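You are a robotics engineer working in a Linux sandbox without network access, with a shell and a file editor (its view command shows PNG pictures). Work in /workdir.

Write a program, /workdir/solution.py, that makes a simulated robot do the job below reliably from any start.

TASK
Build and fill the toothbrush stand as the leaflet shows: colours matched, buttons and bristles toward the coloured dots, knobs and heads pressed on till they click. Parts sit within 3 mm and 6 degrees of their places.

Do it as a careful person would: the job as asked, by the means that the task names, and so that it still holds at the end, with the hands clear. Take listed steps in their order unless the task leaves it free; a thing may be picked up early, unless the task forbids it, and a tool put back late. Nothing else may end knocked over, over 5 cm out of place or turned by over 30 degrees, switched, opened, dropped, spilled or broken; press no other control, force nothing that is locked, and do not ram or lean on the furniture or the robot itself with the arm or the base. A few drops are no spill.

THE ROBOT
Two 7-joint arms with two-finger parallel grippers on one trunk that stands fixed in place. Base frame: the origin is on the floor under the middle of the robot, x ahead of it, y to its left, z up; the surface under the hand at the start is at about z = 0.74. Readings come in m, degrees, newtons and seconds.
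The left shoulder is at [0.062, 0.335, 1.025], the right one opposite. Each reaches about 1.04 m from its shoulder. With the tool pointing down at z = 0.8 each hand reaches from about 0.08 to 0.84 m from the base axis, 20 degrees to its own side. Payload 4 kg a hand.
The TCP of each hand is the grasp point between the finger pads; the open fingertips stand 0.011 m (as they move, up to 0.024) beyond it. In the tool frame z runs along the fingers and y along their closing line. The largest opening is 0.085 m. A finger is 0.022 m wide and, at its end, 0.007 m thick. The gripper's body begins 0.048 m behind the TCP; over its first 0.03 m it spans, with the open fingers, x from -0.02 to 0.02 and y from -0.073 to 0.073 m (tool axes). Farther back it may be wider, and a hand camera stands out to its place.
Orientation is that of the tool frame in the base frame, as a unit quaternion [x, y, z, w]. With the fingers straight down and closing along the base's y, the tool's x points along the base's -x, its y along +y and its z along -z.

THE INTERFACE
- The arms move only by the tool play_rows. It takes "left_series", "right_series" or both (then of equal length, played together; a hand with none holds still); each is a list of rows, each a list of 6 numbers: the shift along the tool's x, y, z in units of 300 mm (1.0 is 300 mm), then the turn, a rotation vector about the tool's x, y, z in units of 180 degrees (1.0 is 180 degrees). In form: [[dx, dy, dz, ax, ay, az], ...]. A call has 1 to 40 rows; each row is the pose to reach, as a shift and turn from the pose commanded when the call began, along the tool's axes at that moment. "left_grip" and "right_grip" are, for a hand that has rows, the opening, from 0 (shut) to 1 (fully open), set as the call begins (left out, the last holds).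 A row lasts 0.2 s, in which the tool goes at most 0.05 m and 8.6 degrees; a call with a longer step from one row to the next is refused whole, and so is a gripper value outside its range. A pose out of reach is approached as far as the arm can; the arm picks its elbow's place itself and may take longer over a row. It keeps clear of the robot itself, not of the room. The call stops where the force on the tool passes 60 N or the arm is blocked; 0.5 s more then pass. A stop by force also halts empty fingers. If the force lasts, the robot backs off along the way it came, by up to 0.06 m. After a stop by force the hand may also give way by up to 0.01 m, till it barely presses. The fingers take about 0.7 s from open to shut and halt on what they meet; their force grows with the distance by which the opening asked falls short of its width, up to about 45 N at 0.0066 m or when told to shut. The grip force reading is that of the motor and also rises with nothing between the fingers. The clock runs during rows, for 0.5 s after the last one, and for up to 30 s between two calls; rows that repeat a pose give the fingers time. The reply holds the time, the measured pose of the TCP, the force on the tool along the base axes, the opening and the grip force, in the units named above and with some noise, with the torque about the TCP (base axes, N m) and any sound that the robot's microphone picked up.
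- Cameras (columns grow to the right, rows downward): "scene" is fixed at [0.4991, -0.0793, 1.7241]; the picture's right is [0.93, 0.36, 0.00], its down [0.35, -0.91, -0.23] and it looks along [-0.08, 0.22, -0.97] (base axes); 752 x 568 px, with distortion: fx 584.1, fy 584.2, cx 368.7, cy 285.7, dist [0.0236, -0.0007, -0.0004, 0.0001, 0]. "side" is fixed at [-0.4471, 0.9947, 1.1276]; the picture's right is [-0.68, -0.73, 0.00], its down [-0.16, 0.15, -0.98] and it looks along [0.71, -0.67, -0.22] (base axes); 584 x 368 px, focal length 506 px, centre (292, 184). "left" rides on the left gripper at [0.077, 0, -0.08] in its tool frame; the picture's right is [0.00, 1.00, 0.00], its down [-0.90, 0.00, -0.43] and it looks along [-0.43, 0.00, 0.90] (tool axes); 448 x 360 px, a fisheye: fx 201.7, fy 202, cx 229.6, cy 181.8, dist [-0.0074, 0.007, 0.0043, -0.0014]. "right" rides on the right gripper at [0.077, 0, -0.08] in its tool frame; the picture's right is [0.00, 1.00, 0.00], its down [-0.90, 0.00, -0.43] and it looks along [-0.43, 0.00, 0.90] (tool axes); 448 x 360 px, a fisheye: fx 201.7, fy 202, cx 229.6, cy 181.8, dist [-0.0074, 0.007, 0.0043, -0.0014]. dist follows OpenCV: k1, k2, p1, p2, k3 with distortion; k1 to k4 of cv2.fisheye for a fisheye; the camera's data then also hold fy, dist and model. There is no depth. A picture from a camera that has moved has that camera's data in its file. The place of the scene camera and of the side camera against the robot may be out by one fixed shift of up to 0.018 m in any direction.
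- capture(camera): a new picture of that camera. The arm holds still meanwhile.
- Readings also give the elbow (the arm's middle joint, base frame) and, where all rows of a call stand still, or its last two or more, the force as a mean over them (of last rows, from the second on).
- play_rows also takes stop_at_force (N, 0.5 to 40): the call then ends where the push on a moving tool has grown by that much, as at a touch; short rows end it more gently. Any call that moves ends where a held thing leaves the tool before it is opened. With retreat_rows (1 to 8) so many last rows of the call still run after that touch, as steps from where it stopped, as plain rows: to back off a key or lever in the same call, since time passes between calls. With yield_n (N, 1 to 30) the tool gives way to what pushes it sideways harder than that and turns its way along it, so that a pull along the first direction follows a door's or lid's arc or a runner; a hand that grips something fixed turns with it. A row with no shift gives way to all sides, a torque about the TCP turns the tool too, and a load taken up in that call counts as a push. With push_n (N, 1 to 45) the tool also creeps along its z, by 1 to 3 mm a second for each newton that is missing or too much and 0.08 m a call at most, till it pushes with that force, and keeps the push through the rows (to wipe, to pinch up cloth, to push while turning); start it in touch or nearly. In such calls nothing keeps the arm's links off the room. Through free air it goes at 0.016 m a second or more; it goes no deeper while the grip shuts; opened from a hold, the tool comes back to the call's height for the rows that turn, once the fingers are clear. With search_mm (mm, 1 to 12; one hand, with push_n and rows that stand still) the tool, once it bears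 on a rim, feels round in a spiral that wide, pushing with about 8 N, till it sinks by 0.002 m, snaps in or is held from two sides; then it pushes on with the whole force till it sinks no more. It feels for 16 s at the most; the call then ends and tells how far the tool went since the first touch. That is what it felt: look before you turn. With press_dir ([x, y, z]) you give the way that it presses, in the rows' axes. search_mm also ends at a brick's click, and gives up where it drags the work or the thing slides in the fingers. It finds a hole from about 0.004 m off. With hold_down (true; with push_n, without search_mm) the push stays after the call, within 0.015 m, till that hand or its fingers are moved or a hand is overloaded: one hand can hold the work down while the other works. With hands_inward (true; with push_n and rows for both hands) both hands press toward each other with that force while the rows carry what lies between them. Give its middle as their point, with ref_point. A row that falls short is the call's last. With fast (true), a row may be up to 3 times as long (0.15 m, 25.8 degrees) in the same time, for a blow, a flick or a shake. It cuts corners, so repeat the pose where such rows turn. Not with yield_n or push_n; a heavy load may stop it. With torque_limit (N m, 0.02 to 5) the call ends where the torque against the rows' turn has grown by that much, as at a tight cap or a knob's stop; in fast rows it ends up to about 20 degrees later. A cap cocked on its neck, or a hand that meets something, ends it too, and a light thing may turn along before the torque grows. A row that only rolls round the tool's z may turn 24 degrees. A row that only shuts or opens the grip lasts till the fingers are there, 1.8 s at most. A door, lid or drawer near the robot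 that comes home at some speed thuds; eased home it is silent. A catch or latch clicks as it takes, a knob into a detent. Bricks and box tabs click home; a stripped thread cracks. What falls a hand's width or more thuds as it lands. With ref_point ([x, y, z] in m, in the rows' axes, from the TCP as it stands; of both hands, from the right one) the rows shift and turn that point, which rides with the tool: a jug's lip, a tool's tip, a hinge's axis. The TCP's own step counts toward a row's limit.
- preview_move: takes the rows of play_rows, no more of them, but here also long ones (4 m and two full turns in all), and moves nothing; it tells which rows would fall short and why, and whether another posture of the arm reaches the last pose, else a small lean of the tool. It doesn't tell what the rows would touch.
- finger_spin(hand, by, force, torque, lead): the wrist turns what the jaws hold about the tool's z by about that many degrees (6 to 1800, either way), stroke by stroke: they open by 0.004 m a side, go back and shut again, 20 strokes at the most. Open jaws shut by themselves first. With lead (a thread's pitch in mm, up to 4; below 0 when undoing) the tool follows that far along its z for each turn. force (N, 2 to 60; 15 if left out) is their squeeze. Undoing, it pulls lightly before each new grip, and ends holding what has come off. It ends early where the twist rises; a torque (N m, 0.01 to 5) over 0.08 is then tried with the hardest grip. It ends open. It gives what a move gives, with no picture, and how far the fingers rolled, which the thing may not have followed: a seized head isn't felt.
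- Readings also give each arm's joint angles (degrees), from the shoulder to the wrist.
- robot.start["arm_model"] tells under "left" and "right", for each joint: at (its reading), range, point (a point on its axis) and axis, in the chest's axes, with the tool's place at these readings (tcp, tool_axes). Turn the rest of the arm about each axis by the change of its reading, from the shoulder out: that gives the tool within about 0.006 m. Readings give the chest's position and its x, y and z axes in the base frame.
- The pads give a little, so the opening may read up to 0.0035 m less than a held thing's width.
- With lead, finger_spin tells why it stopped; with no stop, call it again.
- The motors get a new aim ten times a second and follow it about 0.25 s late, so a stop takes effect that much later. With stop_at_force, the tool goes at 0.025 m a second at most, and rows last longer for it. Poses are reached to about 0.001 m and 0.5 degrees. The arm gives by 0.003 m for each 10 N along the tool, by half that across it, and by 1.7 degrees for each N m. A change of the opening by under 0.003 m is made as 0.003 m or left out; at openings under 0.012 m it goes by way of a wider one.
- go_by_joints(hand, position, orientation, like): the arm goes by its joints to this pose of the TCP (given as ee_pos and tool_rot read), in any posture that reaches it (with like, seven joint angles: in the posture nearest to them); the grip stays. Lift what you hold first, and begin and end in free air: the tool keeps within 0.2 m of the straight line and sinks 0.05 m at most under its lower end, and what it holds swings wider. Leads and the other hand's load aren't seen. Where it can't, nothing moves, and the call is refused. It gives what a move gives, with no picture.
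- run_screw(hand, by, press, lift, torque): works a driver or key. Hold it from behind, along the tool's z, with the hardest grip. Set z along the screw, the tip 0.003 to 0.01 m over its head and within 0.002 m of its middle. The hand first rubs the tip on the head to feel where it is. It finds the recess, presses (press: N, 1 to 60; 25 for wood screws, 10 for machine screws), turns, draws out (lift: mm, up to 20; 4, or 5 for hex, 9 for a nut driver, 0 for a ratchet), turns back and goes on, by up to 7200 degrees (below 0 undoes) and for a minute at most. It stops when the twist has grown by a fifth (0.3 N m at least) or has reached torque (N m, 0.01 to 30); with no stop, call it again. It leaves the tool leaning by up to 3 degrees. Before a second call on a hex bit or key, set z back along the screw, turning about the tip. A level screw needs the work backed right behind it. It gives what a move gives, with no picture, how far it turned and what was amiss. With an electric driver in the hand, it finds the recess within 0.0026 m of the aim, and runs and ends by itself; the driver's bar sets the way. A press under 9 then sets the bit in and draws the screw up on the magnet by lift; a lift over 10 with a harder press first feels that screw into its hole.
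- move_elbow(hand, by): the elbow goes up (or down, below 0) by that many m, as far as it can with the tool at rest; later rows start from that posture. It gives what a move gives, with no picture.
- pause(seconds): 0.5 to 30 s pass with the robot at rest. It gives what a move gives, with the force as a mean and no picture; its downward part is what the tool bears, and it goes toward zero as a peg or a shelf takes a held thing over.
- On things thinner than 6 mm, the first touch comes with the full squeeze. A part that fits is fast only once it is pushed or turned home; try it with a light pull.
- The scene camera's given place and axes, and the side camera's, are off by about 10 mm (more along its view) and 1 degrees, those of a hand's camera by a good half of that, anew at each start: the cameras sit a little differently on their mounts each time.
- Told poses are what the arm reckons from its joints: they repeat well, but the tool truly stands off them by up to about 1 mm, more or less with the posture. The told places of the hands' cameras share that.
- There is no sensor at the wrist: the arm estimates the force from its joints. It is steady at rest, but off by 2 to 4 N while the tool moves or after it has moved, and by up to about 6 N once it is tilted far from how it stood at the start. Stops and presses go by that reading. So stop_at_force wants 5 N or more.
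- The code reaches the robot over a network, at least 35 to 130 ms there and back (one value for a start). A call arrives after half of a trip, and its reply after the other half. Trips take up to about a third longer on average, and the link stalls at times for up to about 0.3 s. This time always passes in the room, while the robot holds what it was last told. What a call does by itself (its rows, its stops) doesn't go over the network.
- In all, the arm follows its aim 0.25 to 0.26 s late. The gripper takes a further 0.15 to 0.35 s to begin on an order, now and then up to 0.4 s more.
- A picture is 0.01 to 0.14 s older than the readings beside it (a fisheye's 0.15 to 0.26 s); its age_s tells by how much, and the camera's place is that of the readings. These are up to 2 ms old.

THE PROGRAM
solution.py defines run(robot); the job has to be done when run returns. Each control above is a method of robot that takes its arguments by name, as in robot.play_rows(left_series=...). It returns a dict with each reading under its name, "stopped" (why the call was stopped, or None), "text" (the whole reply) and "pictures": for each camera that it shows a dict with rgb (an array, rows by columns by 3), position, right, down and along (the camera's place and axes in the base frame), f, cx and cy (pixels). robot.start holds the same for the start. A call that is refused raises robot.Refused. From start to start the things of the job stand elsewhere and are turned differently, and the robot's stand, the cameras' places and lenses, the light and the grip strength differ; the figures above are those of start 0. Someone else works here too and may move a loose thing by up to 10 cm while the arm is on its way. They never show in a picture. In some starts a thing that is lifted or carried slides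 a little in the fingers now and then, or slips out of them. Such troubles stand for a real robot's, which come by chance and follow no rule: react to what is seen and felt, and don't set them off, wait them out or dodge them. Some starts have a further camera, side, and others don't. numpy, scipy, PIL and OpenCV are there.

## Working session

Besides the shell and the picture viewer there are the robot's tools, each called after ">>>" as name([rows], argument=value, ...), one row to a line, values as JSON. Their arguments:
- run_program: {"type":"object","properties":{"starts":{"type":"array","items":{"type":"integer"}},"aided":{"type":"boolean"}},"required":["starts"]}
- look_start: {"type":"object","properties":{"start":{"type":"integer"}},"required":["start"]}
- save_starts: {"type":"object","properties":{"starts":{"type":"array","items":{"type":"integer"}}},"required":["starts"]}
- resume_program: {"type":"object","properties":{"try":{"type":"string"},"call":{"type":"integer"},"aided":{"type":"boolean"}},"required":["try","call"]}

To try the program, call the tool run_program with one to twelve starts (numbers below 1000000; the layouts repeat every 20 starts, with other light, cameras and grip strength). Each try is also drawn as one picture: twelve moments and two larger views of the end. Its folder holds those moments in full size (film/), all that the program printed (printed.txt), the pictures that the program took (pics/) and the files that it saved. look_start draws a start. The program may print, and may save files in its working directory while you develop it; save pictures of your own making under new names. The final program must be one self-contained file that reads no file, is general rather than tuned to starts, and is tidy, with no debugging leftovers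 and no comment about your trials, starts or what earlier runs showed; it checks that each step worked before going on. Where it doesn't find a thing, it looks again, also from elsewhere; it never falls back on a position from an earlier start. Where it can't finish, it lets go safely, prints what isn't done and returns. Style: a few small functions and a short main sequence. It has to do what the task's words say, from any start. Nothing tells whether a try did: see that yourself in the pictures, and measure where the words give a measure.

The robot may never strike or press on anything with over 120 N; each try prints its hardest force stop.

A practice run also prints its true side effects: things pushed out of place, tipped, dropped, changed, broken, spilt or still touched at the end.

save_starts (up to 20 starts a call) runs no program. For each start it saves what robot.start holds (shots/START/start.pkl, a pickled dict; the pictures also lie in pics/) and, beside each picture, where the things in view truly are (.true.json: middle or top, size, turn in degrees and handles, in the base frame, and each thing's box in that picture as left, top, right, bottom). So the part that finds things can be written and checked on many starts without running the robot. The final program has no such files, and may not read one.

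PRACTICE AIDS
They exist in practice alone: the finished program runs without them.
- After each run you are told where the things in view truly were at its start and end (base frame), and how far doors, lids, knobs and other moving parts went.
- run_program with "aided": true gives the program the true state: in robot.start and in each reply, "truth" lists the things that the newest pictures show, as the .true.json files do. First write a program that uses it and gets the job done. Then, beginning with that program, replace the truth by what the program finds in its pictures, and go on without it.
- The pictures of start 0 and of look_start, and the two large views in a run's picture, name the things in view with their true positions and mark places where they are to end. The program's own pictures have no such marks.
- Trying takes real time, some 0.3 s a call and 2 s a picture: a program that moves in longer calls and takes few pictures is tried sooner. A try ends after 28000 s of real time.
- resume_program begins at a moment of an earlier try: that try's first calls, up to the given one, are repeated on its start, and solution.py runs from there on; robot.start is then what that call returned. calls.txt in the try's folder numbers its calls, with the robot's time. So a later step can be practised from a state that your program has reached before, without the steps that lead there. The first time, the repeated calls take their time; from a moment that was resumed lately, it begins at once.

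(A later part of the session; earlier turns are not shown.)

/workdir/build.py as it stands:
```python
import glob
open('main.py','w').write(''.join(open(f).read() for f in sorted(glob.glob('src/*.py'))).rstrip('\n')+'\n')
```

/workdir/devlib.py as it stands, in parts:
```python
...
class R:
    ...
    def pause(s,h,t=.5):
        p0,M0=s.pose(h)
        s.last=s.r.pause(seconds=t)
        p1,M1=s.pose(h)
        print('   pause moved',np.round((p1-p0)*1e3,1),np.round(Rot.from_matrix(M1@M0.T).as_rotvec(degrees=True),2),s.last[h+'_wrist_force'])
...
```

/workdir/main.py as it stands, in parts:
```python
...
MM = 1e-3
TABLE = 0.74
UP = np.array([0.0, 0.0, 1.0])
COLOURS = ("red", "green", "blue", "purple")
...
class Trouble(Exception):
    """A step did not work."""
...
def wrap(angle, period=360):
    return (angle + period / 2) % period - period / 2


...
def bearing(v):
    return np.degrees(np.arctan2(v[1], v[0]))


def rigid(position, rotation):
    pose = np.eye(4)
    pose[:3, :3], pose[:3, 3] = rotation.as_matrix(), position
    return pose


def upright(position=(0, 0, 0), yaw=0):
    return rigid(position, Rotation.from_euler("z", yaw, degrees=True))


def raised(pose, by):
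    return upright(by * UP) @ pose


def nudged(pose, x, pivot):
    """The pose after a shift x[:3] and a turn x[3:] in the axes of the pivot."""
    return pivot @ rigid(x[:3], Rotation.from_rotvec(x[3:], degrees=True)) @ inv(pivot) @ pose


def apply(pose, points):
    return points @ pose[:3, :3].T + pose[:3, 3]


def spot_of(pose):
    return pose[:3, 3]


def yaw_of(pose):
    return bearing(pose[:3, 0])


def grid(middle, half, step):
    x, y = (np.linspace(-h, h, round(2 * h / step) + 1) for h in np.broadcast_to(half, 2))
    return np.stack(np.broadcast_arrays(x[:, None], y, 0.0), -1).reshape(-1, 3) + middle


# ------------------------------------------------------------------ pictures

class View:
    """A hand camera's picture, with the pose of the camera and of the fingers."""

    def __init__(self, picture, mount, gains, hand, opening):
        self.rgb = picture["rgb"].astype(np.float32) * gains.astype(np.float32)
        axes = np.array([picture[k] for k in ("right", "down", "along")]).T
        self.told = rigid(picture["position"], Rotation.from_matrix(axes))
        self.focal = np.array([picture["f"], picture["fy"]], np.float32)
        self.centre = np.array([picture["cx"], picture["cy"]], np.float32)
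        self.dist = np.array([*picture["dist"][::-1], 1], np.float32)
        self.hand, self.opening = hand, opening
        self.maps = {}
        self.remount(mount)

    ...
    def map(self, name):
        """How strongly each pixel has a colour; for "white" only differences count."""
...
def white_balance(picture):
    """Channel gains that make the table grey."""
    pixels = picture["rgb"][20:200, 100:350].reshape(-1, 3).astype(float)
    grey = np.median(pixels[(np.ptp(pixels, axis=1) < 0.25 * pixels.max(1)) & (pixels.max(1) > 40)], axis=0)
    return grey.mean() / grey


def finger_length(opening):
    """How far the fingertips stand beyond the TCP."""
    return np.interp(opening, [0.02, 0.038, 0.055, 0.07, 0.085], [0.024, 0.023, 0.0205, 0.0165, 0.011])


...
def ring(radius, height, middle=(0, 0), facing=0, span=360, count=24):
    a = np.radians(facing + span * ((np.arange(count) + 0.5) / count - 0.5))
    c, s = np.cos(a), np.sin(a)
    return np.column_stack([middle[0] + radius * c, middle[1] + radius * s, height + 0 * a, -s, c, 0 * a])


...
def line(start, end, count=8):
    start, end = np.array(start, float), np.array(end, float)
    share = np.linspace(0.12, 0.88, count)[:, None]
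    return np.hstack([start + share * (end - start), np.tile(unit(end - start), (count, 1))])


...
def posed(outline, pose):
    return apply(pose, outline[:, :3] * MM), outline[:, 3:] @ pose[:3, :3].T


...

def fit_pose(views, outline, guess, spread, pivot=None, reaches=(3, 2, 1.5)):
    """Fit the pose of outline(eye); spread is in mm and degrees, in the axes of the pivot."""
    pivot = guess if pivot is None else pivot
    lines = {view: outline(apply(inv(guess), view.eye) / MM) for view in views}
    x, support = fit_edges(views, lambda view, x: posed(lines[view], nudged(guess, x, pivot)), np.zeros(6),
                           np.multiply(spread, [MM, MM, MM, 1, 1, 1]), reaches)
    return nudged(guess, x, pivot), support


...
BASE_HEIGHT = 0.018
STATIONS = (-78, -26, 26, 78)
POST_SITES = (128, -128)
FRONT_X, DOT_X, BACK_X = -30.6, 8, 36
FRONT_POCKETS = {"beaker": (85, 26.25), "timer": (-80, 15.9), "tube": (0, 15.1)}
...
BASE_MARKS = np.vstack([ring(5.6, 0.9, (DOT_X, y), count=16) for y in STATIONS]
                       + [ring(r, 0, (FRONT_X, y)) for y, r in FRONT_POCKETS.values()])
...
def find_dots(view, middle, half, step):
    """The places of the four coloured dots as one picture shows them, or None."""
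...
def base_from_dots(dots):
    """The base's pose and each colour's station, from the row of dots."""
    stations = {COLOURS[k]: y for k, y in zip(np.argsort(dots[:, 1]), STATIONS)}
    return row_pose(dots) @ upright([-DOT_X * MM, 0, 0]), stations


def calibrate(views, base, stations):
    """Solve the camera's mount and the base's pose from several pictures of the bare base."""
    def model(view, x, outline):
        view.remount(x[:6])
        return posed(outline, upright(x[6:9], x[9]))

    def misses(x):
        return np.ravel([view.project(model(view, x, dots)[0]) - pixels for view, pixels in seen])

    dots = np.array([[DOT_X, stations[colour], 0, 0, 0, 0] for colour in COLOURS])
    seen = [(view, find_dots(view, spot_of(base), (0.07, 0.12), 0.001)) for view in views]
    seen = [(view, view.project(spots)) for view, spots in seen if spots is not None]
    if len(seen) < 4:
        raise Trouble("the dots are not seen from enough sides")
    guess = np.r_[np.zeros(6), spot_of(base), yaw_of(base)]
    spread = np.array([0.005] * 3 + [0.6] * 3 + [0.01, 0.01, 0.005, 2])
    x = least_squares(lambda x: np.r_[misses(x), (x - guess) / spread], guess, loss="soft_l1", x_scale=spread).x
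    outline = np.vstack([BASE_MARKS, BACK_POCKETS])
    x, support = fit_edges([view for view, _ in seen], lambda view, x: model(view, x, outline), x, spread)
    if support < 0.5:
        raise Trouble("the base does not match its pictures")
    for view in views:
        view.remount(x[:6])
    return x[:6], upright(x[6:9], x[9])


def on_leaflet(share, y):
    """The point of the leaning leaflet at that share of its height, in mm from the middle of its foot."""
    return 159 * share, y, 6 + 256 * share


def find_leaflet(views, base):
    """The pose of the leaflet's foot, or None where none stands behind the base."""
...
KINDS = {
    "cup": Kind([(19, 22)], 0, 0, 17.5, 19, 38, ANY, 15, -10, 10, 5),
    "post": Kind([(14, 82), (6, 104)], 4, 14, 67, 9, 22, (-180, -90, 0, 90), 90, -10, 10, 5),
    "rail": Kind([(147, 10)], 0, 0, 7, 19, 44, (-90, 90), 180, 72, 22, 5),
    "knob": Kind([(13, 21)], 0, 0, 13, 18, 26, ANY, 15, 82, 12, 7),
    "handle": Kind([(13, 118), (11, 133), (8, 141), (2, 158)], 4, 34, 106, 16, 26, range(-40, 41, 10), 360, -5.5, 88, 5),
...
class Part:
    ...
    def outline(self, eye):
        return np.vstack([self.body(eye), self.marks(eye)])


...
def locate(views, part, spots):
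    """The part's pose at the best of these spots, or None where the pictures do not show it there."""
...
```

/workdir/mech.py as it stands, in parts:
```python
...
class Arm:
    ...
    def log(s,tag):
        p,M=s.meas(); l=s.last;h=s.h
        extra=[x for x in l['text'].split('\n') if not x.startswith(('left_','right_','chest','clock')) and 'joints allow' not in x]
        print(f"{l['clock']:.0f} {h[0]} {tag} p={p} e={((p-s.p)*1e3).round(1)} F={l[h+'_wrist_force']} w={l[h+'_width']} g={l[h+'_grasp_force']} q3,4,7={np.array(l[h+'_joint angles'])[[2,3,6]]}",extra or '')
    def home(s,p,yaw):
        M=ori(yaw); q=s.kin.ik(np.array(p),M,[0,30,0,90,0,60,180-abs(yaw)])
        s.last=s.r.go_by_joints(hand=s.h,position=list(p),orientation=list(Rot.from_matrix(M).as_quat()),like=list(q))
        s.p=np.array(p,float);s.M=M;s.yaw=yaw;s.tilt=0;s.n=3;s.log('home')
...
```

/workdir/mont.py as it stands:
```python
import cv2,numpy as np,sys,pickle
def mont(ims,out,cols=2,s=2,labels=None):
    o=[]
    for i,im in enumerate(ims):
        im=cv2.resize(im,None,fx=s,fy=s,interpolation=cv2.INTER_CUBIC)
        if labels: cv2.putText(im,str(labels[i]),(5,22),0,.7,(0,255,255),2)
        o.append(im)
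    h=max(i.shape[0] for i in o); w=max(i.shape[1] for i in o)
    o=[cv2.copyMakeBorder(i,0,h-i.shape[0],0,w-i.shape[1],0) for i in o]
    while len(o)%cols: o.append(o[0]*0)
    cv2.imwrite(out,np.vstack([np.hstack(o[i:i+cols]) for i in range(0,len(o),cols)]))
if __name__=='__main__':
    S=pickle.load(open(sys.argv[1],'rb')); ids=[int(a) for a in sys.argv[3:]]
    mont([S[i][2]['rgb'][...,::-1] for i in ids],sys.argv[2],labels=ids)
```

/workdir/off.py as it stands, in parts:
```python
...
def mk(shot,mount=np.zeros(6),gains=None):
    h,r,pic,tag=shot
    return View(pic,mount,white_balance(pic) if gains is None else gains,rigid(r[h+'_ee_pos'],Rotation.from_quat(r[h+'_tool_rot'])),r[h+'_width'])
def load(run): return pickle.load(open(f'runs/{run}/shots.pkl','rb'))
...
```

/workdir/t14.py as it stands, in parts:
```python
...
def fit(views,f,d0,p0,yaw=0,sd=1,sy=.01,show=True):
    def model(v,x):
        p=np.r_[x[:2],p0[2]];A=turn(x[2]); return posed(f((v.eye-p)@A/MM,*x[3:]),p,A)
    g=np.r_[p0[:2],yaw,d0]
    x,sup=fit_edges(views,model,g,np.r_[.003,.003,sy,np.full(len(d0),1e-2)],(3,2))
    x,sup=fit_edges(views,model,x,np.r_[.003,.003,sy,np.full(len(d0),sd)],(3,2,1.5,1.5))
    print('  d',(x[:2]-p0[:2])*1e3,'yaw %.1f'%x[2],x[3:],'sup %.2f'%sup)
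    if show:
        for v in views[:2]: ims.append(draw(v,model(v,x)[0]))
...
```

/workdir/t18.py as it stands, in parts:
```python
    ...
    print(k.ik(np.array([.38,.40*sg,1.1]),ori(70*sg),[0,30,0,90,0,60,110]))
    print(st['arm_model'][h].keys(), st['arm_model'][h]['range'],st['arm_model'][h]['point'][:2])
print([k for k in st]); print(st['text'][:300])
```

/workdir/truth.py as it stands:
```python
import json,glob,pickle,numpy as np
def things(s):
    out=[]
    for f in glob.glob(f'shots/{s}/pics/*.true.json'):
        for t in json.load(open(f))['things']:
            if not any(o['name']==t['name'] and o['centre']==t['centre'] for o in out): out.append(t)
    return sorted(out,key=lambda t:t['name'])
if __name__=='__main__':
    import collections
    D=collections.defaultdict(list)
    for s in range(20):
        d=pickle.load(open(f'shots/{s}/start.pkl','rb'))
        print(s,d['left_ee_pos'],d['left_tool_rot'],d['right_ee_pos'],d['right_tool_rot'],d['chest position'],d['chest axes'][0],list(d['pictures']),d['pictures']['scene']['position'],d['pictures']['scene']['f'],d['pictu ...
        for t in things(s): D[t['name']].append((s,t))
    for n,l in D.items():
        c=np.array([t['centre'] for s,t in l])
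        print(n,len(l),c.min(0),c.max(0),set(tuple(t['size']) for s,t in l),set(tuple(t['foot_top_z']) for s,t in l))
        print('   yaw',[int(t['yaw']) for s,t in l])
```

```bash
cd /workdir; cat > src/e_arm.py <<'E'
# ------------------------------------------------------------------ the arms
# An aim is the TCP's place and its yaw, lean and roll from pointing straight down.

DOWN = Rotation.from_quat([0, 1, 0, 0])
PARK_JOINTS = [-12.5, 2, 0, 94.5, 0, 83.5, 122.5]
JOINT_GIVE = np.array([1.13e-3, 1.13e-3, 1.13e-3, 1.7e-3, 0, 0, 0])  # rad for each N m
LOOSE_TOP = TABLE + 0.115


def hand_pose(aim):
    return rigid(aim[:3], Rotation.from_euler("ZYX", aim[3:], degrees=True) * DOWN)


def wrist_of(hand):
    return spot_of(hand) - 0.309 * hand[:3, 2]


def headroom(spots, tops, hang, reach=0.1):
    """For each spot the TCP's height at which the hand, and what hangs from it, clear everything."""
    away = np.maximum(norm(spots[:, None, :2] - tops[:, :2], axis=2) - reach, 0)
    return np.maximum((tops[:, 2] - 2 * away).max(1), LOOSE_TOP) + 0.015 + hang


def clearance(hand, opening, points):
    """The least distance between the hand's bulk and the points."""
    half = opening / MM / 2
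    boxes = np.array([[-11, 11, half + 9, -13, finger_length(opening) / MM], [-11, 11, half + 20, -13, -2],
                      [-14, 14, min(half + 38, 74), -50, -12], [-20, 20, min(half + 38, 74), -83, -48],
                      [0, 101, 25, -115, -78], [-56, 79, 46, -330, -83]])
    x, y, z = apply(inv(hand), points).T[..., None] / MM
    outside = np.maximum([np.maximum(boxes[:, 0] - x, x - boxes[:, 1]), abs(y) - boxes[:, 2],
                          np.maximum(boxes[:, 3] - z, z - boxes[:, 4])], 0)
    return norm(outside, axis=0).min(initial=100) * MM


class Arm:
    def __init__(self, robot, side):
        self.robot, self.side, self.sign = robot, side, 1 if side == "left" else -1
        self.shoulder = np.array([0.06, 0.33 * self.sign, 1.025])
        self.home = np.array([0.38, 0.4 * self.sign, 1.1, 70 * self.sign, 0, 0])
        self.reply, self.aim, self.calls = robot.start, self.home, 0
        self.aim = self.aim_for(self.pose())
        self.mount, self.gains, self.base = np.zeros(6), None, None

    def reading(self, name):
        return self.reply[f"{self.side}_{name}"]

    def pose(self):
        return rigid(self.reading("ee_pos"), Rotation.from_quat(self.reading("tool_rot")))

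    def heard(self, sound):
        return any(line.startswith("heard") and sound in line for line in self.reply["text"].splitlines())

    def aim_for(self, hand):
        """The aim for a pose, with the yaw that lies within the wrist's range."""
        angles = (Rotation.from_matrix(hand[:3, :3]) * DOWN).as_euler("ZYX", degrees=True)
        middle = 0.9 * (bearing(wrist_of(hand) - self.shoulder) + 180 * self.sign) + 0.1 * self.aim[3]
        return np.r_[spot_of(hand), middle + wrap(angles[0] - middle), angles[1:]]

    def error(self):
        error = self.aim_for(self.pose()) - self.aim
        return np.r_[error[:3], wrap(error[3:])]

    def play(self, waypoints, opening=None, **options):
        """Go through the waypoints. Rows count from the commanded pose, so its estimate is kept up to date."""
        aims = []
        for a, b in zip([self.aim, *waypoints], waypoints):
            count = int(max(norm(b[:3] - a[:3]) / 0.04, norm(b[3:] - a[3:]) / 7.5)) + 1
            aims += list(np.linspace(a, b, count + 1)[1:])
        if opening is not None:
            options[f"{self.side}_grip"] = min(1.0, opening / 0.085)
        for chunk in np.array_split(aims, len(aims) // 22 + 1):
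            steps = [inv(hand_pose(self.aim)) @ hand_pose(aim) for aim in chunk]
            rows = [[*spot_of(step) / 0.3, *Rotation.from_matrix(step[:3, :3]).as_rotvec() / np.pi] for step in steps]
            self.reply, self.aim = self.robot.play_rows(**{f"{self.side}_series": rows}, **options), chunk[-1]
            if self.reply["stopped"] or "push_n" in options:
                self.aim, self.calls = self.aim + self.error(), 1
                return
            if not options and "out of reach" not in self.reply["text"]:
                self.calls += 1
                self.aim = self.aim + max(0.15, 1 / self.calls) * self.error()

    def go(self, *waypoints):
        """Move through free air."""
        self.play(waypoints)
        if self.reply["stopped"] or norm(self.error()[:3]) > 0.02:
            raise Trouble(f"the {self.side} hand did not arrive: {self.reply['stopped'] or 'out of reach'}")

    def travel(self, hand, tops, hang=0.026, reach=0.1):
        """Go up, over everything on the way, and down to the pose."""
        start, end = self.aim, self.aim_for(hand)
        path = np.linspace(start, end, int(norm(end[:2] - start[:2]) / 0.035) + 2)
        heights = np.maximum(headroom(path, tops, hang, reach), path[:, 2])
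        path[:, 2] = np.minimum(np.maximum.accumulate(heights), np.maximum.accumulate(heights[::-1])[::-1])
        self.go(*path, end)

    def feel(self, hand, force=6):
        """Go slowly toward the pose until something is touched; returns by how much the hand stays above it."""
        self.play([self.aim_for(hand)], stop_at_force=force)
        return self.pose()[2, 3] - hand[2, 3]

    def grip(self, opening):
        self.play([self.aim], opening)

    def search(self):
        """Feel round for the hole while pushing down."""
        self.play([self.aim] * 3, push_n=10, search_mm=4, press_dir=list(-self.pose()[2, :3]))

    def give(self):
        """How the TCP shifts and turns for each newton that pushes it up."""
        model = self.robot.start["arm_model"][self.side]
        frame, axes, points = np.eye(4), [], []
        for axis, point, angle in zip(model["axis"], model["point"], np.subtract(self.reading("joint angles"), model["at"])):
            axes.append(frame[:3, :3] @ axis)
            points.append(apply(frame, np.array(point)))
            frame = frame @ nudged(np.eye(4), np.r_[0, 0, 0, np.multiply(axis, angle)], upright(point))
        jacobian = np.hstack([np.cross(axes, apply(frame, np.array(model["tcp"])) - points), axes]).T
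        give = (jacobian * JOINT_GIVE) @ jacobian[2] + [0, 0, 0.3e-3, 0, 0, 0]
        return np.r_[give[:3], np.degrees(give[3:])]

    def press(self, force, sink):
        """Press straight down, leaning against the way in which the arm gives."""
        hand, step = hand_pose(self.aim), -self.give() * (force + 12) - [0, 0, sink, 0, 0, 0]
        end = self.aim_for(nudged(hand, step, upright(spot_of(hand))))
        self.play(np.linspace(self.aim, end, int(-step[2] / 0.004) + 2)[1:], stop_at_force=force)

    def park(self):
        """Rise, go to the arm's own side and straighten its posture."""
        self.play([np.r_[self.aim[:2], max(self.aim[2], 1.06), self.aim[3:]]])
        orientation = Rotation.from_matrix(hand_pose(self.home)[:3, :3]).as_quat()
        self.reply = self.robot.go_by_joints(hand=self.side, position=list(self.home[:3]),
                                             orientation=list(orientation), like=PARK_JOINTS)
        self.aim, self.calls = self.home, 3

    def look(self):
        self.reply = self.robot.pause(seconds=0.5)
        picture = self.robot.capture(camera=self.side)["pictures"][self.side]
        if self.gains is None:
            self.gains = white_balance(picture)
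        return View(picture, self.mount, self.gains, self.pose(), self.reading("width"))

    def look_from(self, x, y, z, yaw=0, lean=0):
        """Take a picture from there; the yaw counts toward the arm's own side and grows if the wrist needs it."""
        least = self.sign * bearing([x, y] - self.shoulder[:2]) + 20
        self.play([np.array([x, y, z, self.sign * max(yaw, least), lean, 0])])
        return self.look()

    def strain(self, hand, opening, points, height):
        """How awkward a pose and the rise from it to that height are; infinite where they cannot be done."""
        wrist = wrist_of(hand) - self.shoulder
        spans = norm([wrist, wrist + (height - hand[2, 3]) * UP], axis=1)
        room = min(spans.min() - 0.25, 0.728 - spans.max(), self.sign * hand[1, 3] + 0.24)
        gap = clearance(hand, opening, points) if room > 0 else 0
        if gap < 0.001:
            return np.inf
        twist = abs(wrap(yaw_of(hand) + 180 - bearing(wrist)))
        return 0.02 / min(room + 0.003, 0.08) + 0.02 / min(gap, 0.02) + max(0, 20 - twist) / 5


E
cat > src/f_bench.py <<'E'
# ------------------------------------------------------------------ the bench

# Places to look from: the first on the table, the others from the base and toward the arm's own side.
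FIRST_LOOKS = ((0.45, 0.05), (0.4, 0.22), (0.56, 0.22))
CLOSE_LOOKS = ((0.01, 0, 0.96, 0, -5), (0.05, -0.06, 0.875, 0, -10), (0.04, 0.06, 0.875, 15, 0),
               (0.03, 0.05, 0.875, 70, 0), (-0.01, 0.03, 0.875, 130, 0), (0.02, 0, 0.875, 10, -25), (0, 0, 1.06, 0, -10))
WIDE_LOOKS = ((0.1, 0.1, 1.08, 0, -10), (-0.05, 0.2, 1.08, 0, 0), (-0.05, 0.38, 1.08, 0, 0), (0.11, 0.35, 1.08, 0, -5))
SEARCH_ORDER = ("handle", "head", "rail", "post", "cup", "beaker", "timer", "tube", "knob")

Plan = namedtuple("Plan", "cost arm grip turn")


def grip_on(kind, yaw, lean):
    """The hand's pose in a part's frame."""
    return hand_pose([0, 0, kind.pinch * MM, yaw, lean, 0]) @ upright([0, 0, -kind.depth * MM])


def opening_for(kind):
    return (kind.width + (12 if kind.rack else 18)) * MM


class Bench:
    """What is known of the things on the table, and the arms that work there."""

    def __init__(self, robot):
        self.arms = [Arm(robot, side) for side in ("left", "right")]
        self.parts = [Part(name, colour) for name in KINDS for colour in
                      (COLOURS if name in ("cup", "handle", "head") else [None] * (2 if name in ("post", "knob") else 1))]
        self.active = self.base = self.stations = None
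        self.fixtures, self.racks = [], []

    def named(self, name):
        return [part for part in self.parts if part.name == name]

    def call(self, arm):
        """Make room for this arm."""
        if self.active not in (None, arm):
            self.active.park()
        self.active = arm

    def tops(self, but=None, racks=True):
        """Points on the upper surfaces of all that stands on the table."""
        parts = [part.tops() for part in self.parts if part is not but and part.pose is not None]
        return np.vstack(self.fixtures + parts + (self.racks if racks else []))

    def tour(self, arm, looks):
        self.call(arm)
        x, y, _ = spot_of(self.base)
        return [arm.look_from(x + dx, y + arm.sign * dy, *rest) for dx, dy, *rest in looks]

    def find_base(self, arm):
        """Find the base and, by looking at it from many sides, how the arm's camera sits."""
        self.call(arm)
        for x, y in FIRST_LOOKS:
            dots = find_dots(arm.look_from(x, arm.sign * y, 1.08, 0, -5), [x, arm.sign * y], (0.25, 0.35), 0.003)
            if dots is not None:
                self.base, self.stations = base_from_dots(dots)
                arm.mount, arm.base = calibrate(self.tour(arm, CLOSE_LOOKS), self.base, self.stations)
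                self.base = arm.base
                return
        raise Trouble("the base is not found")

    def find(self, part, views, middle, half, step=0.004):
        """Look for a part on the free table round a spot; returns whether it is seen."""
        spots = grid([*middle[:2], self.base[2, 3] - BASE_HEIGHT + part.kind.rest * MM], half, step)
        room = cKDTree(self.tops(part, racks=False)[:, :2]).query(spots[:, :2])[0]
        spots = spots[room > np.clip(0.7 * part.kind.steps[0][0], 8, 14) * MM]
        pose = locate(views, part, spots) if len(spots) else None
        if pose is not None:
            part.pose = pose
        return pose is not None

    def find_all(self, parts, views):
        for part in sorted(parts, key=lambda part: SEARCH_ORDER.index(part.name)):
            self.find(part, views, spot_of(self.base) + [0.02, 0, 0], (0.32, 0.62))

    def survey(self):
        """Find the base, the leaflet and the parts, and give each part its site."""
        for arm in self.arms:
            arm.park()
        views = []
        for arm in self.arms:
            self.find_base(arm)
            views += self.tour(arm, WIDE_LOOKS)
        self.fixtures.append(apply(self.base, grid([0, 0, 0], (66, 148), 10) * MM))
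        leaflet = find_leaflet(views, self.base)
        if leaflet is not None:
            sheet = [on_leaflet(share, y) for share in np.linspace(0, 1, 21) for y in range(-210, 211, 12)]
            self.fixtures.append(apply(leaflet, np.array(sheet) * MM))
        self.find_all(self.parts, views)
        found = [part for part in self.parts if part.pose is not None]
        self.racks = [posed(ring(28, part.kind.rack - part.kind.rest), part.pose)[0] for part in found if part.kind.rack]
        for part in self.parts:
            part.site = (BACK_X, self.stations.get(part.colour, 0))
            if part.name in FRONT_POCKETS:
                part.site = (FRONT_X, FRONT_POCKETS[part.name][0])
        for name in ("post", "knob"):
            pair = sorted(self.named(name), key=lambda part: 0 if part.pose is None else -part.pose[1, 3])
            for part, y in zip(pair, POST_SITES):
                part.site = (BACK_X, y)

    def goal(self, part, base):
        return base @ upright(np.array([*part.site, part.kind.seat]) * MM)

    def strains(self, part, pose, hang):
        """For each arm, lean and yaw, how awkward it is to hold the part at that pose."""
        tops = self.tops(part)
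        height = headroom(spot_of(pose)[None], tops, hang)[0]
        floor = pose[2, 3] + 0.012 if pose[2, 3] > TABLE + 0.006 else TABLE
        near = tops[norm(tops[:, :2] - pose[:2, 3], axis=1) < 0.17]
        columns = np.vstack([near - drop * UP for drop in np.arange(0, 0.25, 0.012)])
        columns = columns[columns[:, 2] > max(floor, pose[2, 3] + (part.kind.pinch - 40) * MM)]
        return {(arm, lean, yaw): arm.strain(pose @ grip_on(part.kind, yaw, lean), opening_for(part.kind), columns, height)
                for arm in self.arms for lean in (0, -12, 12, -24, 24) for yaw in part.kind.grips}

    def plan(self, part):
        """The easiest way for one hand to take the part and put it in its place."""
        kind = part.kind
        hang = (kind.pinch + kind.depth) * MM
        picks, puts = self.strains(part, part.pose, hang), self.strains(part, self.goal(part, self.base), hang)
        plans = [(cost + puts[arm, lean, end] + abs(lean) / 25 + 0.2 * (arm is not self.active) + abs(wrap(end - yaw)) / 900,
                  arm, yaw, lean, end)
                 for (arm, lean, yaw), cost in picks.items() for end in kind.grips if (end - yaw) % kind.period == 0]
        cost, arm, yaw, lean, end = min(plans, key=lambda plan: plan[0])
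        if cost == np.inf:
            raise Trouble("no hand can take it to its place")
        return Plan(cost, arm, grip_on(kind, yaw, lean), upright(yaw=end - yaw))


E
cat > src/g_job.py <<'E'
# ------------------------------------------------------------------ the job

def hover(bench, arm, hand):
    """Stand safely above a pose and take a picture."""
    tops = bench.tops()
    arm.travel(raised(hand, headroom(spot_of(hand)[None], tops, 0.03)[0] - hand[2, 3]), tops)
    return arm.look()


def relocate(bench, part, view):
    """Find the part anew: where it was, then nearby, then on the whole table."""
    near = 0.1 if part.name == "rail" else 0.008
    if bench.find(part, [view], spot_of(part.pose), near, 0.002) or bench.find(part, [view], spot_of(part.pose), near + 0.12):
        return
    part.pose = None
    bench.find_all([part], [view for arm in bench.arms for view in bench.tour(arm, WIDE_LOOKS)])
    if part.pose is None:
        raise Trouble("it is not found")


def approach(bench, part):
    """Bring a hand over the part, until a picture from there confirms where it is; returns the plan."""
    plan = bench.plan(part)
    for _ in range(6):
        arm, before = plan.arm, part.pose
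        bench.call(arm)
        arm.grip(opening_for(part.kind))
        relocate(bench, part, hover(bench, arm, part.pose @ plan.grip))
        plan = bench.plan(part)
        change = inv(before) @ part.pose
        if plan.arm is arm is bench.active and norm(spot_of(change)) < 0.012 and abs(wrap(yaw_of(change), part.kind.period)) < 15:
            return plan
    raise Trouble("it is not where the pictures showed it")


def take(bench, part, plan):
    """Grip the part; returns its pose in the hand's frame."""
    arm, hand = plan.arm, part.pose @ plan.grip
    arm.go(arm.aim_for(raised(hand, arm.aim[2] - hand[2, 3])))
    if arm.feel(hand, 7) > 0.003 and arm.feel(hand, 7) > 0.003:
        raise Trouble("something is in the fingers' way")
    arm.grip(0.0335 if part.name == "tube" else 0)
    if abs(arm.reading("width") - part.kind.width * MM) > (0.0062 if part.name == "tube" else 0.003):
        raise Trouble("the fingers missed it")
    hold = inv(arm.pose()) @ part.pose
    hold[1, 3] = 0
    return hold


def seen_in_hand(view, part, hold):
    """The part's pose in the hand's frame, as the picture shows it."""
    pivot = view.hand @ upright([0, 0, part.kind.depth * MM])
    spread = (2, 0.2, 1, 0.2, 1, 4 if part.name in ("handle", "head") else 0.2)
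    pose, support = fit_pose([view], part.outline, view.hand @ hold, spread, pivot)
    return inv(view.hand) @ pose if support > 0.4 else hold


def seen_goal(bench, part, view, base):
    """The part's place, as the picture shows it."""
    goal = bench.goal(part, base)
    if part.name == "head":
        handle = next(other for other in bench.named("handle") if other.colour == part.colour)
        pose, support = fit_pose([view], handle.body, handle.pose, (0.3, 0.3, 0.1, 1, 1, 0.1))
        goal[:2, 3] = apply(pose if support > 0.4 else handle.pose, 0.15 * UP)[:2]
        return goal
    base, support = fit_pose([view], lambda eye: BASE_MARKS, base, (0.7, 0.7, 0.1, 0.02, 0.02, 0.1))
    return bench.goal(part, base) if support > 0.4 else goal


def insert(arm, part, hand):
    """Lower the held part until it sits, feeling for the way in wherever it is caught."""
    kind = part.kind
    arm.go(arm.aim_for(raised(hand, (kind.lead + 8) * MM)))
    for _ in range(3):
        gap = arm.feel(raised(hand, -0.004)) - 0.004
        if gap < kind.slack * MM:
            break
        arm.search()
        hand = raised(hand_pose(arm.aim), hand[2, 3] - arm.aim[2])
    else:
        raise Trouble("it does not go in")
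    if part.name in ("knob", "head"):
        for force in (30, 38, 40):
            if arm.heard("snap"):
                return
            arm.press(force, max(0, arm.aim[2] - hand[2, 3]))
        if not arm.heard("snap"):
            raise Trouble("it does not click")


def put(bench, part, plan, hold):
    """Carry the part to its place, put it in and let go."""
    arm, kind = plan.arm, part.kind
    over = raised(bench.goal(part, arm.base) @ plan.turn @ inv(hold), (kind.lead + 28) * MM)
    arm.travel(over, bench.tops(part), (kind.pinch + kind.depth) * MM, max(0.1, (kind.steps[0][0] + 15) * MM))
    view = arm.look()
    hold = seen_in_hand(view, part, hold)
    goal = seen_goal(bench, part, view, arm.base) @ plan.turn
    insert(arm, part, goal @ inv(hold))
    arm.grip(opening_for(kind))
    part.pose = goal


def confirm(bench, part, arm):
    """Look at the part in its place."""
    view = hover(bench, arm, hand_pose(arm.aim))
    spread = (0.3, 0.3, 0.1, 1, 1, 4) if part.name == "handle" else (2, 2, 0.1, 0.05, 0.05, 4)
    pose, support = fit_pose([view], part.outline, part.pose, spread)
    part.placed = True
    if support > 0.4:
        part.pose = pose


def install(bench, part):
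    plan = approach(bench, part)
    put(bench, part, plan, take(bench, part, plan))
    confirm(bench, part, plan.arm)


def run(robot):
    bench = Bench(robot)
    try:
        bench.survey()
        for part in bench.parts:
            install(bench, part)
    except (Trouble, robot.Refused) as trouble:
        print(f"Stopped: {trouble}")
    bench.active.park()
E
cat > dev.py <<'E'
"""Development wrapper: logs calls, fits and pictures of main.py"""
import sys,pickle,time,traceback,numpy as np
import main as M
np.set_printoptions(suppress=True,precision=1,linewidth=220)
LOG=[];VIEWS=[];EV=[];STATE={'clock':0,'n':0,'truth':None}
def log(*a): LOG.append('%4d %4.0f '%(STATE['n'],STATE['clock'])+' '.join(str(x) for x in a))
def ps(p):
    if p is None: return 'None'
    t=M.Rotation.from_matrix(p[:3,:3]).as_euler('ZYX',degrees=True); return f'{p[:3,3]*1e3}{t}'
def vid(v): return getattr(v,'id',-1)
class Proxy:
    def __init__(s,r): s._r=r; s.start=r.start; s.Refused=r.Refused
    def __getattr__(s,n):
        f=getattr(s._r,n)
        def g(**k):
            try: r=f(**k)
            except s.Refused as e: log('REFUSED',n,e); raise
            STATE['n']+=1; STATE['clock']=r.get('clock',STATE['clock'])
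            if n=='capture': STATE['pic']=dict(r['pictures'][k['camera']]); STATE['truth']=r.get('truth')
            else:
                h='left' if 'left_series' in k or k.get('hand')=='left' else 'right' if 'right_series' in k or k.get('hand')=='right' else None
                ex=[x[:110] for x in r['text'].split('\n') if not x.startswith(('left_','right_','chest','clock')) and 'joints allow' not in x]
                ex=[x.replace('the force on the tool changed by as much as was asked','TOUCH').split('; the comm')[0] for x in ex]
                if h: log('   ',h[0],n[:4],{a:(round(b,3) if np.isscalar(b) else '') for a,b in k.items() if not a.endswith('series') and a not in('hand','position','orientation','like')} or '',np.array(r[h+'_ee_pos'])*1e3,'F',np.array(r[h+'_wrist_force']),'w%.1f g%.0f'%(r[h+'_width']*1e3,r[h+'_grasp_force']),'q347',np.array(r[h+'_joint angles'])[[2,3,6]].round(),ex or '')
                elif ex: log('    pause',ex)
            return r
        return g
def hook(owner,name,after,before=None):
    if not hasattr(owner,name): return
    f=getattr(owner,name)
    def g(*a,**k):
        if before: before(*a,**k)
        try: r=f(*a,**k)
        except M.Trouble as e:
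            if not getattr(e,'seen',0): e.seen=1; log('TROUBLE in',name,e); NOTES.append('%s@%d:%s'%(STATE.get('part'),STATE['n'],e))
            raise
        if after: after(r,*a,**k)
        return r
    setattr(owner,name,g)
NOTES=[]
def onlook(v,arm): v.id=len(VIEWS); VIEWS.append((arm.side,STATE['pic'],arm.gains,v.hand,v.opening,STATE['truth'])); log('  view',v.id,arm.side)
def onfit(r,views,outline,guess,spread,pivot=None,**k):
    nm=str(getattr(outline,'__self__','marks'))+'.'+outline.__name__
    piv=guess if pivot is None else pivot; d=M.inv(piv)@r[0]@M.inv(guess)@piv
    EV.append((nm,[vid(v) for v in views],guess,r[0],r[1],sys._getframe(2).f_code.co_name))
    log('  fit',sys._getframe(2).f_code.co_name,nm,[vid(v) for v in views],'sup %.2f'%r[1],'d',d[:3,3]*1e3,M.Rotation.from_matrix(d[:3,:3]).as_rotvec(degrees=True),'->',r[0][:3,3]*1e3,'%.1f'%M.yaw_of(r[0]))
def onplan(r,b,part,*a,**k): log('  plan',part,'%.1f'%r.cost,r.arm.side,'grip',r.arm.aim_for(part.pose@r.grip)[3:5].round(),'turn %.0f'%M.yaw_of(r.turn))
def oninstall(b,part,*a): STATE['part']=str(part); log('=====',part,ps(part.pose))
def onbench(r,b,*a): STATE['bench']=b
hook(M.Arm,'look',onlook); hook(M,'fit_pose',onfit); hook(M.Bench,'plan',onplan); hook(M,'install',None,oninstall); hook(M.Bench,'__init__',onbench)
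hook(M,'calibrate',lambda r,*a:log('calib',r[0][:3]*1e3,r[0][3:],ps(r[1])))
hook(M.Arm,'search',lambda r,a,*x:NOTES.append('%s@%d:search'%(STATE.get('part'),STATE['n'])))
for n in ('approach','take','put','insert','confirm','relocate','seen_in_hand','hover'): hook(M,n,None)
def run(robot):
    t=time.process_time()
    try: M.run(Proxy(robot))
    except Exception: log(traceback.format_exc()); print(traceback.format_exc()[-600:])
    open('log.txt','w').write('\n'.join(LOG)+'\n')
    b=STATE['bench']
    pickle.dump(dict(views=VIEWS,ev=EV,mounts={a.side:a.mount for a in b.arms},bases={a.side:a.base for a in b.arms},parts=[(p.name,p.colour,p.pose,p.placed) for p in b.parts]),open('dev.pkl','wb'))
    print('cpu %.0f clock %.0f placed %d'%(time.process_time()-t,STATE['clock'],sum(p.placed for p in b.parts)),'; '.join(NOTES)[:900])
E
cat > solution.py <<'E'
import sys; sys.path.insert(0,'/workdir')
from dev import run
E
cat > t20.py <<'E'
from off import *
import sys
C=pickle.load(open('calib.pkl','rb'))
class R: pass
for s in map(int,sys.argv[1:]):
    S=load(f'014_start{s}'); r=R(); r.start=pickle.load(open(f'shots/{s}/start.pkl','rb'))
    V=[mk(S[i],C[s,S[i][0]][0],C[s,S[i][0]][2]) for i in (2,3,4,11,12,13)]
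    b=Bench(r)
    for a in b.arms: a.park=lambda:None
    def fb(arm): b.base=arm.base=C[s,arm.side][1]; b.stations=dict(zip(['purple','red','green','blue'],STATIONS))
    b.find_base=fb; b.tour=lambda arm,l:V[:3] if arm.sign>0 else V[3:]
    t=time.time(); b.survey(); print(s,'%.1fs'%(time.time()-t),'leaflet',b.fixtures[-1][17]*1e3 if len(b.fixtures)>1 else None)
    T=things(s); out=[]
    for p in b.parts:
        nm={'tube':'toothpaste'}.get(p.name,p.name); tr=[x for x in T if x['name'].endswith(nm) and (p.colour is None or x['name'].startswith(p.colour))]
        if p.pose is None: out.append(f'{p} MISSING'); continue
        o=f'{str(p)[:1]}{p.name[:3]}'
        if tr:
            x=min(tr,key=lambda x:norm(x['centre'][:2]-p.pose[:2,3])); o+=' %.0f'%(norm(x['centre'][:2]-p.pose[:2,3])*1e3)
            if p.kind.period>15: o+='/%.0f'%wrap(yaw_of(p.pose)-x['yaw']-90,p.kind.period)
        else: o+=' y%.0f'%wrap(yaw_of(p.pose))
        out.append(o)
    print('  ',', '.join(out)); out=[]; t=time.time()
    for p in b.parts:
        if p.pose is None: continue
        try:
            pl=b.plan(p); b.active=pl.arm; a=pl.arm.aim_for(p.pose@pl.grip); p.pose=b.goal(p,b.base)@pl.turn; e=pl.arm.aim_for(p.pose@pl.grip)
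            out.append('%s%s %.1f%s%.0f>%.0f/%.0f'%(str(p)[0],p.name[:3],pl.cost,pl.arm.side[0],a[3],e[3],a[4]))
        except Trouble: out.append(f'{p} NOPLAN'); p.pose=b.goal(p,b.base)
    print('  ','%.0fs'%(time.time()-t),', '.join(out))
E
python t20.py 0 1 2 3 4 5 6 7 8 9
```

```text
0 10.0s leaflet [632.45  85.04 744.75]
   rcup 2, gcup 3, bcup 1, pcup 2, ppos 6/-13, ppos 126/-16, rail MISSING, kkno 1, kkno 1, rhan 1/5, ghan 3/50, bhan 1/7, phan 1/19, rhea y5, ghea y20, bhea y-14, phea y-30, bbea 1, ttim 10, ttub 1/3
   1s rcup 2.9l180>180/-0, gcup 3.0l125>90/-12, bcup 2.5l247>255/-0, pcup 2.5l246>255/0, ppos 2.5l257>180/0, post NOPLAN, kkno 2.7r0>-0/-0, kkno 2.7l225>225/-0, rhan 2.5l55>20/-0, ghan 3.6l65>40/12, bhan 3.8l59>40/-0, phan 3.8l51>40/0, rhea 5.2l185>180/-0, ghea 7.6l200>180/0, bhea 3.8l166>180/-0, phea 3.9r-30>-0/-0, bbea 3.5l200>-0/-12, ttim 3.1l-0>-0/-12, ttub 3.3l73>-0/-12
1 9.6s leaflet [702.22 -87.28 746.48]
   rcup 3, gcup 0, bcup 2, pcup 1, ppos 5/1, ppos 3/-6, rail MISSING, kkno 2, kkno 567, rhan 1/-0, ghan 2/51, bhan 2/0, phan 2/1, rhea y2, ghea y20, bhea y-23, phea y-36, bbea 2, ttim 4, ttub 2/2
   1s rcup 2.9l226>225/0, gcup 2.5l253>255/0, bcup 2.5l278>285/0, pcup 3.2l180>270/-12, ppos 2.7r-89>-90/-0, ppos 2.5r-96>-180/0, kkno 2.5r-135>-135/0, knob NOPLAN, rhan 2.7l60>30/0, ghan 3.7l66>40/12, bhan 3.8l52>40/-0, phan 5.0l33>40/-12, rhea 5.5r-178>-180/0, ghea 8.6r-160>-180/0, bhea 3.8r-23>0/-0, phea 3.7r-36>0/-0, bbea 3.2r-299>0/-12, ttim 3.1r-45>0/-12, ttub 3.1r-317>0/-12
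2 9.8s leaflet [649.24  26.09 745.18]
   rcup 0, gcup 1, bcup 2, pcup 1, ppos 3/-1, ppos 2/-0, rrai 0/-0, kkno 1, kkno 2, rhan 2/4, ghan 2/152, bhan 2/7, phan 3/12, rhea y-1, ghea y21, bhea y-21, phea y-33, bbea 3, ttim 1, ttub 1/-4
   1s rcup 3.7l195>195/-24, gcup 3.1l336>285/-12, bcup 2.5l313>285/0, pcup 2.5l300>285/0, ppos 2.7r-91>-180/-0, ppos 2.7l180>180/0, rrai 2.5l281>270/0, kkno 2.8l270>270/0, kkno 2.6l180>180/0, rhan 3.2l54>20/0, ghan 5.5l147>20/24, bhan 3.8l59>40/0, phan 3.8l44>40/0, rhea 5.2r-1>0/-0, ghea 8.6r-159>-180/0, bhea 4.2r-21>0/-0, phea 3.7r-33>0/-0, bbea 3.2l328>0/-12, ttim 3.3r-15>0/-12, ttub 3.1r5>0/-12
3 10.0s leaflet [627.43  80.09 743.58]
   rcup 0, gcup 1, bcup 0, pcup 1, ppos 7/-37, ppos 1/-2, rrai 0/-0, kkno 2, kkno 1, rhan 0/2, ghan 0/130, bhan 0/4, phan 1/10, rhea y3, ghea y20, bhea y-16, phea y-31, bbea 1, ttim 2, ttub 1/-0
   1s rcup 2.7l30>30/0, gcup 2.5l252>255/0, bcup 3.0l60>75/12, pcup 3.0l210>270/-12, ppos 2.7r-127>-180/0, ppos 2.7l268>180/0, rrai 2.8l91>90/-0, kkno 2.7r-180>-180/-0, kkno 2.8r-180>-180/-0, rhan 3.4l52>20/0, ghan 4.4l145>40/12, bhan 3.8l56>40/0, phan 3.8l42>40/0, rhea 6.1r-177>-180/-0, ghea 8.1r-160>-180/0, bhea 4.0r-16>0/0, phea 3.7r-31>0/-0, bbea 3.6l150>0/-12, ttim 3.3r-75>0/-12, ttub 3.1r-145>0/-12
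4 8.8s leaflet [637.13 -69.4  743.83]
   rcup 1, gcup 2, bcup 3, pcup 1, ppos 3/1, ppos 3/-0, rrai 1/-1, kkno 2, kkno 3, rhan 1/0, ghan 2/136, bhan 1/3, phan 2/6, rhea y4, ghea y21, bhea y-16, phea y-32, bbea 2, ttim 2, ttub 2/4
   1s rcup 3.4l195>195/-12, gcup 2.6l18>75/-0, bcup 3.0l147>90/-12, pcup 2.9l258>255/-0, ppos 2.7r-89>-180/-0, ppos 2.5r-90>-180/-0, rrai 2.6r-97>-90/-0, kkno 2.9r-165>-165/-0, kkno 2.5r-180>-180/0, rhan 3.4l60>30/0, ghan 4.7l141>30/12, bhan 3.8l55>40/-0, phan 3.9l38>40/0, rhea 4.8r-176>-180/0, ghea 8.4r-159>-180/12, bhea 3.8r-16>-0/-0, phea 3.7r-32>-0/-0, bbea 3.2l15>-0/-12, ttim 3.8r-150>-0/-24, ttub 3.1r-298>-0/-12
5 9.3s leaflet [641.81 -84.48 745.28]
   rcup 1, gcup 1, bcup 1, purple cup MISSING, ppos 3/-4, ppos 68/-20, rrai 0/-0, kkno 1, kkno 1, rhan 1/3, ghan 1/52, bhan 0/2, phan 0/10, rhea y-0, ghea y21, bhea y-20, phea y-32, bbea 1, ttim 2, ttub 1/-0
   1s rcup 2.9l177>180/0, gcup 2.6l182>255/0, bcup 2.8r-105>-105/-0, ppos 2.5r-184>-270/0, ppos 21.5r-290>-0/0, rrai 3.1r-84>-90/0, kkno 2.7r-180>-180/0, kkno 3.3r-165>-165/-12, rhan 3.4l53>20/0, ghan 3.8l67>40/0, bhan 3.8l54>40/0, phan 4.1l42>40/0, rhea 4.6r-180>-180/0, ghea 7.7r-159>-180/-0, bhea 3.7r-20>-0/-0, phea 3.7r-32>-0/-0, bbea 3.2l276>-0/-12, ttim 3.4r-240>-0/-12, ttub 3.1r-330>-0/-12
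6 9.3s leaflet [642.45  40.74 744.3 ]
   rcup 1, gcup 2, bcup 1, pcup 1, ppos 3/1, ppos 1/-1, rrai 1/-0, kkno 1, kkno 1, rhan 1/2, ghan 1/31, bhan 1/3, phan 1/9, rhea y8, ghea y21, bhea y-15, phea y-28, bbea 0, ttim 1, ttub 1/-180
   1s rcup 2.7l182>180/-0, gcup 2.5l255>255/0, bcup 3.1l60>75/12, pcup 4.6l149>105/-12, ppos 2.7r-89>-90/-0, ppos 2.6r-181>-180/0, rrai 2.5r-97>-90/0, kkno 2.6r-165>-165/0, kkno 2.5r-180>-180/0, rhan 3.4l52>20/-0, ghan 4.0l46>40/-0, bhan 3.8l55>40/-0, phan 3.9l41>40/0, rhea 5.9r-172>-180/-0, ghea 8.4r-159>-180/-0, bhea 3.8r-15>0/0, phea 3.7r-28>0/-0, bbea 3.3l246>0/-12, ttim 3.5r-150>0/-12, ttub 3.4r-135>0/-12
7 9.4s leaflet [711.43  51.71 745.88]
   rcup 2, gcup 2, bcup 2, pcup 2, ppos 3/1, ppos 2/-1, rrai 1/-0, kkno 1, kkno 1, rhan 2/1, ghan 2/145, bhan 2/2, phan 2/8, rhea y3, ghea y24, bhea y-15, phea y-31, bbea 2, ttim 1, ttub 2/-0
   1s rcup 3.3l346>0/-12, gcup 2.5l331>285/-0, bcup 3.1l171>105/12, pcup 2.5l252>255/0, ppos 3.0r-269>0/0, ppos 2.8l269>180/0, rrai 2.5l275>270/0, kkno 2.5l254>255/-0, kkno 2.5l180>180/-0, rhan 3.2l61>30/0, ghan 4.2l80>320/-12, bhan 3.8l54>40/0, phan 3.9l40>40/0, rhea 5.5r-177>-180/0, ghea 10.6r-156>-180/12, bhea 5.4l165>180/12, phea 4.2r-31>0/-0, bbea 3.2l355>0/-12, ttim 3.1l285>0/-12, ttub 3.3r-231>0/-12
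8 9.8s leaflet [629.8   27.86 743.48]
   rcup 2, gcup 1, bcup 2, pcup 3, ppos 3/1, ppos 3/-1, rrai 1/0, kkno 1, kkno 1, rhan 2/-1, ghan 3/42, bhan 2/-3, phan 2/9, rhea y3, ghea y21, bhea y-19, phea y-27, bbea 1, ttim 1, ttub 1/-1
   1s rcup 3.7l180>195/-24, gcup 3.1l196>255/-12, bcup 2.5l239>255/0, pcup 2.5l314>285/0, ppos 2.7r-89>-180/-0, ppos 2.6r-181>-180/0, rrai 3.0r-86>-90/-12, kkno 2.8r-180>-180/-0, kkno 2.6r-285>-285/-0, rhan 3.4l59>30/0, ghan 3.8l57>40/0, bhan 3.9l49>40/0, phan 3.9l41>40/0, rhea 5.3r-177>-180/-0, ghea 8.0r-159>-180/-0, bhea 3.8r-19>-0/-0, phea 4.2r-27>-0/-0, bbea 3.0r16>-0/-12, ttim 3.1r-345>-0/-12, ttub 3.3l-17>-0/-12
9 9.6s leaflet [689.46  12.68 746.1 ]
   rcup 1, gcup 1, bcup 1, pcup 2, ppos 3/1, post MISSING, rrai 1/-0, kkno 2, kkno 2, rhan 1/1, ghan 1/134, bhan 1/5, phan 2/5, rhea y5, ghea y21, bhea y-16, phea y-35, bbea 2, ttim 0, ttub 1/-3
   1s rcup 3.3l337>-15/-12, gcup 2.5l258>255/0, bcup 2.6l242>255/-0, pcup 2.7l294>285/0, ppos 2.7r-179>-180/-0, rrai 2.6r-95>-90/0, kkno 5.4r-240>-255/-12, kkno 2.5r-180>-180/0, rhan 3.4l51>20/-0, ghan 4.6l139>30/12, bhan 3.8l57>40/0, phan 4.1l37>40/0, rhea 5.5r-175>-180/-0, ghea 7.9r-159>-180/0, bhea 4.0r-16>-0/-0, phea 3.7r-35>-0/0, bbea 3.2l344>-0/-12, ttim 3.7r-225>-0/-12, ttub 3.2r-22>-0/-10
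```

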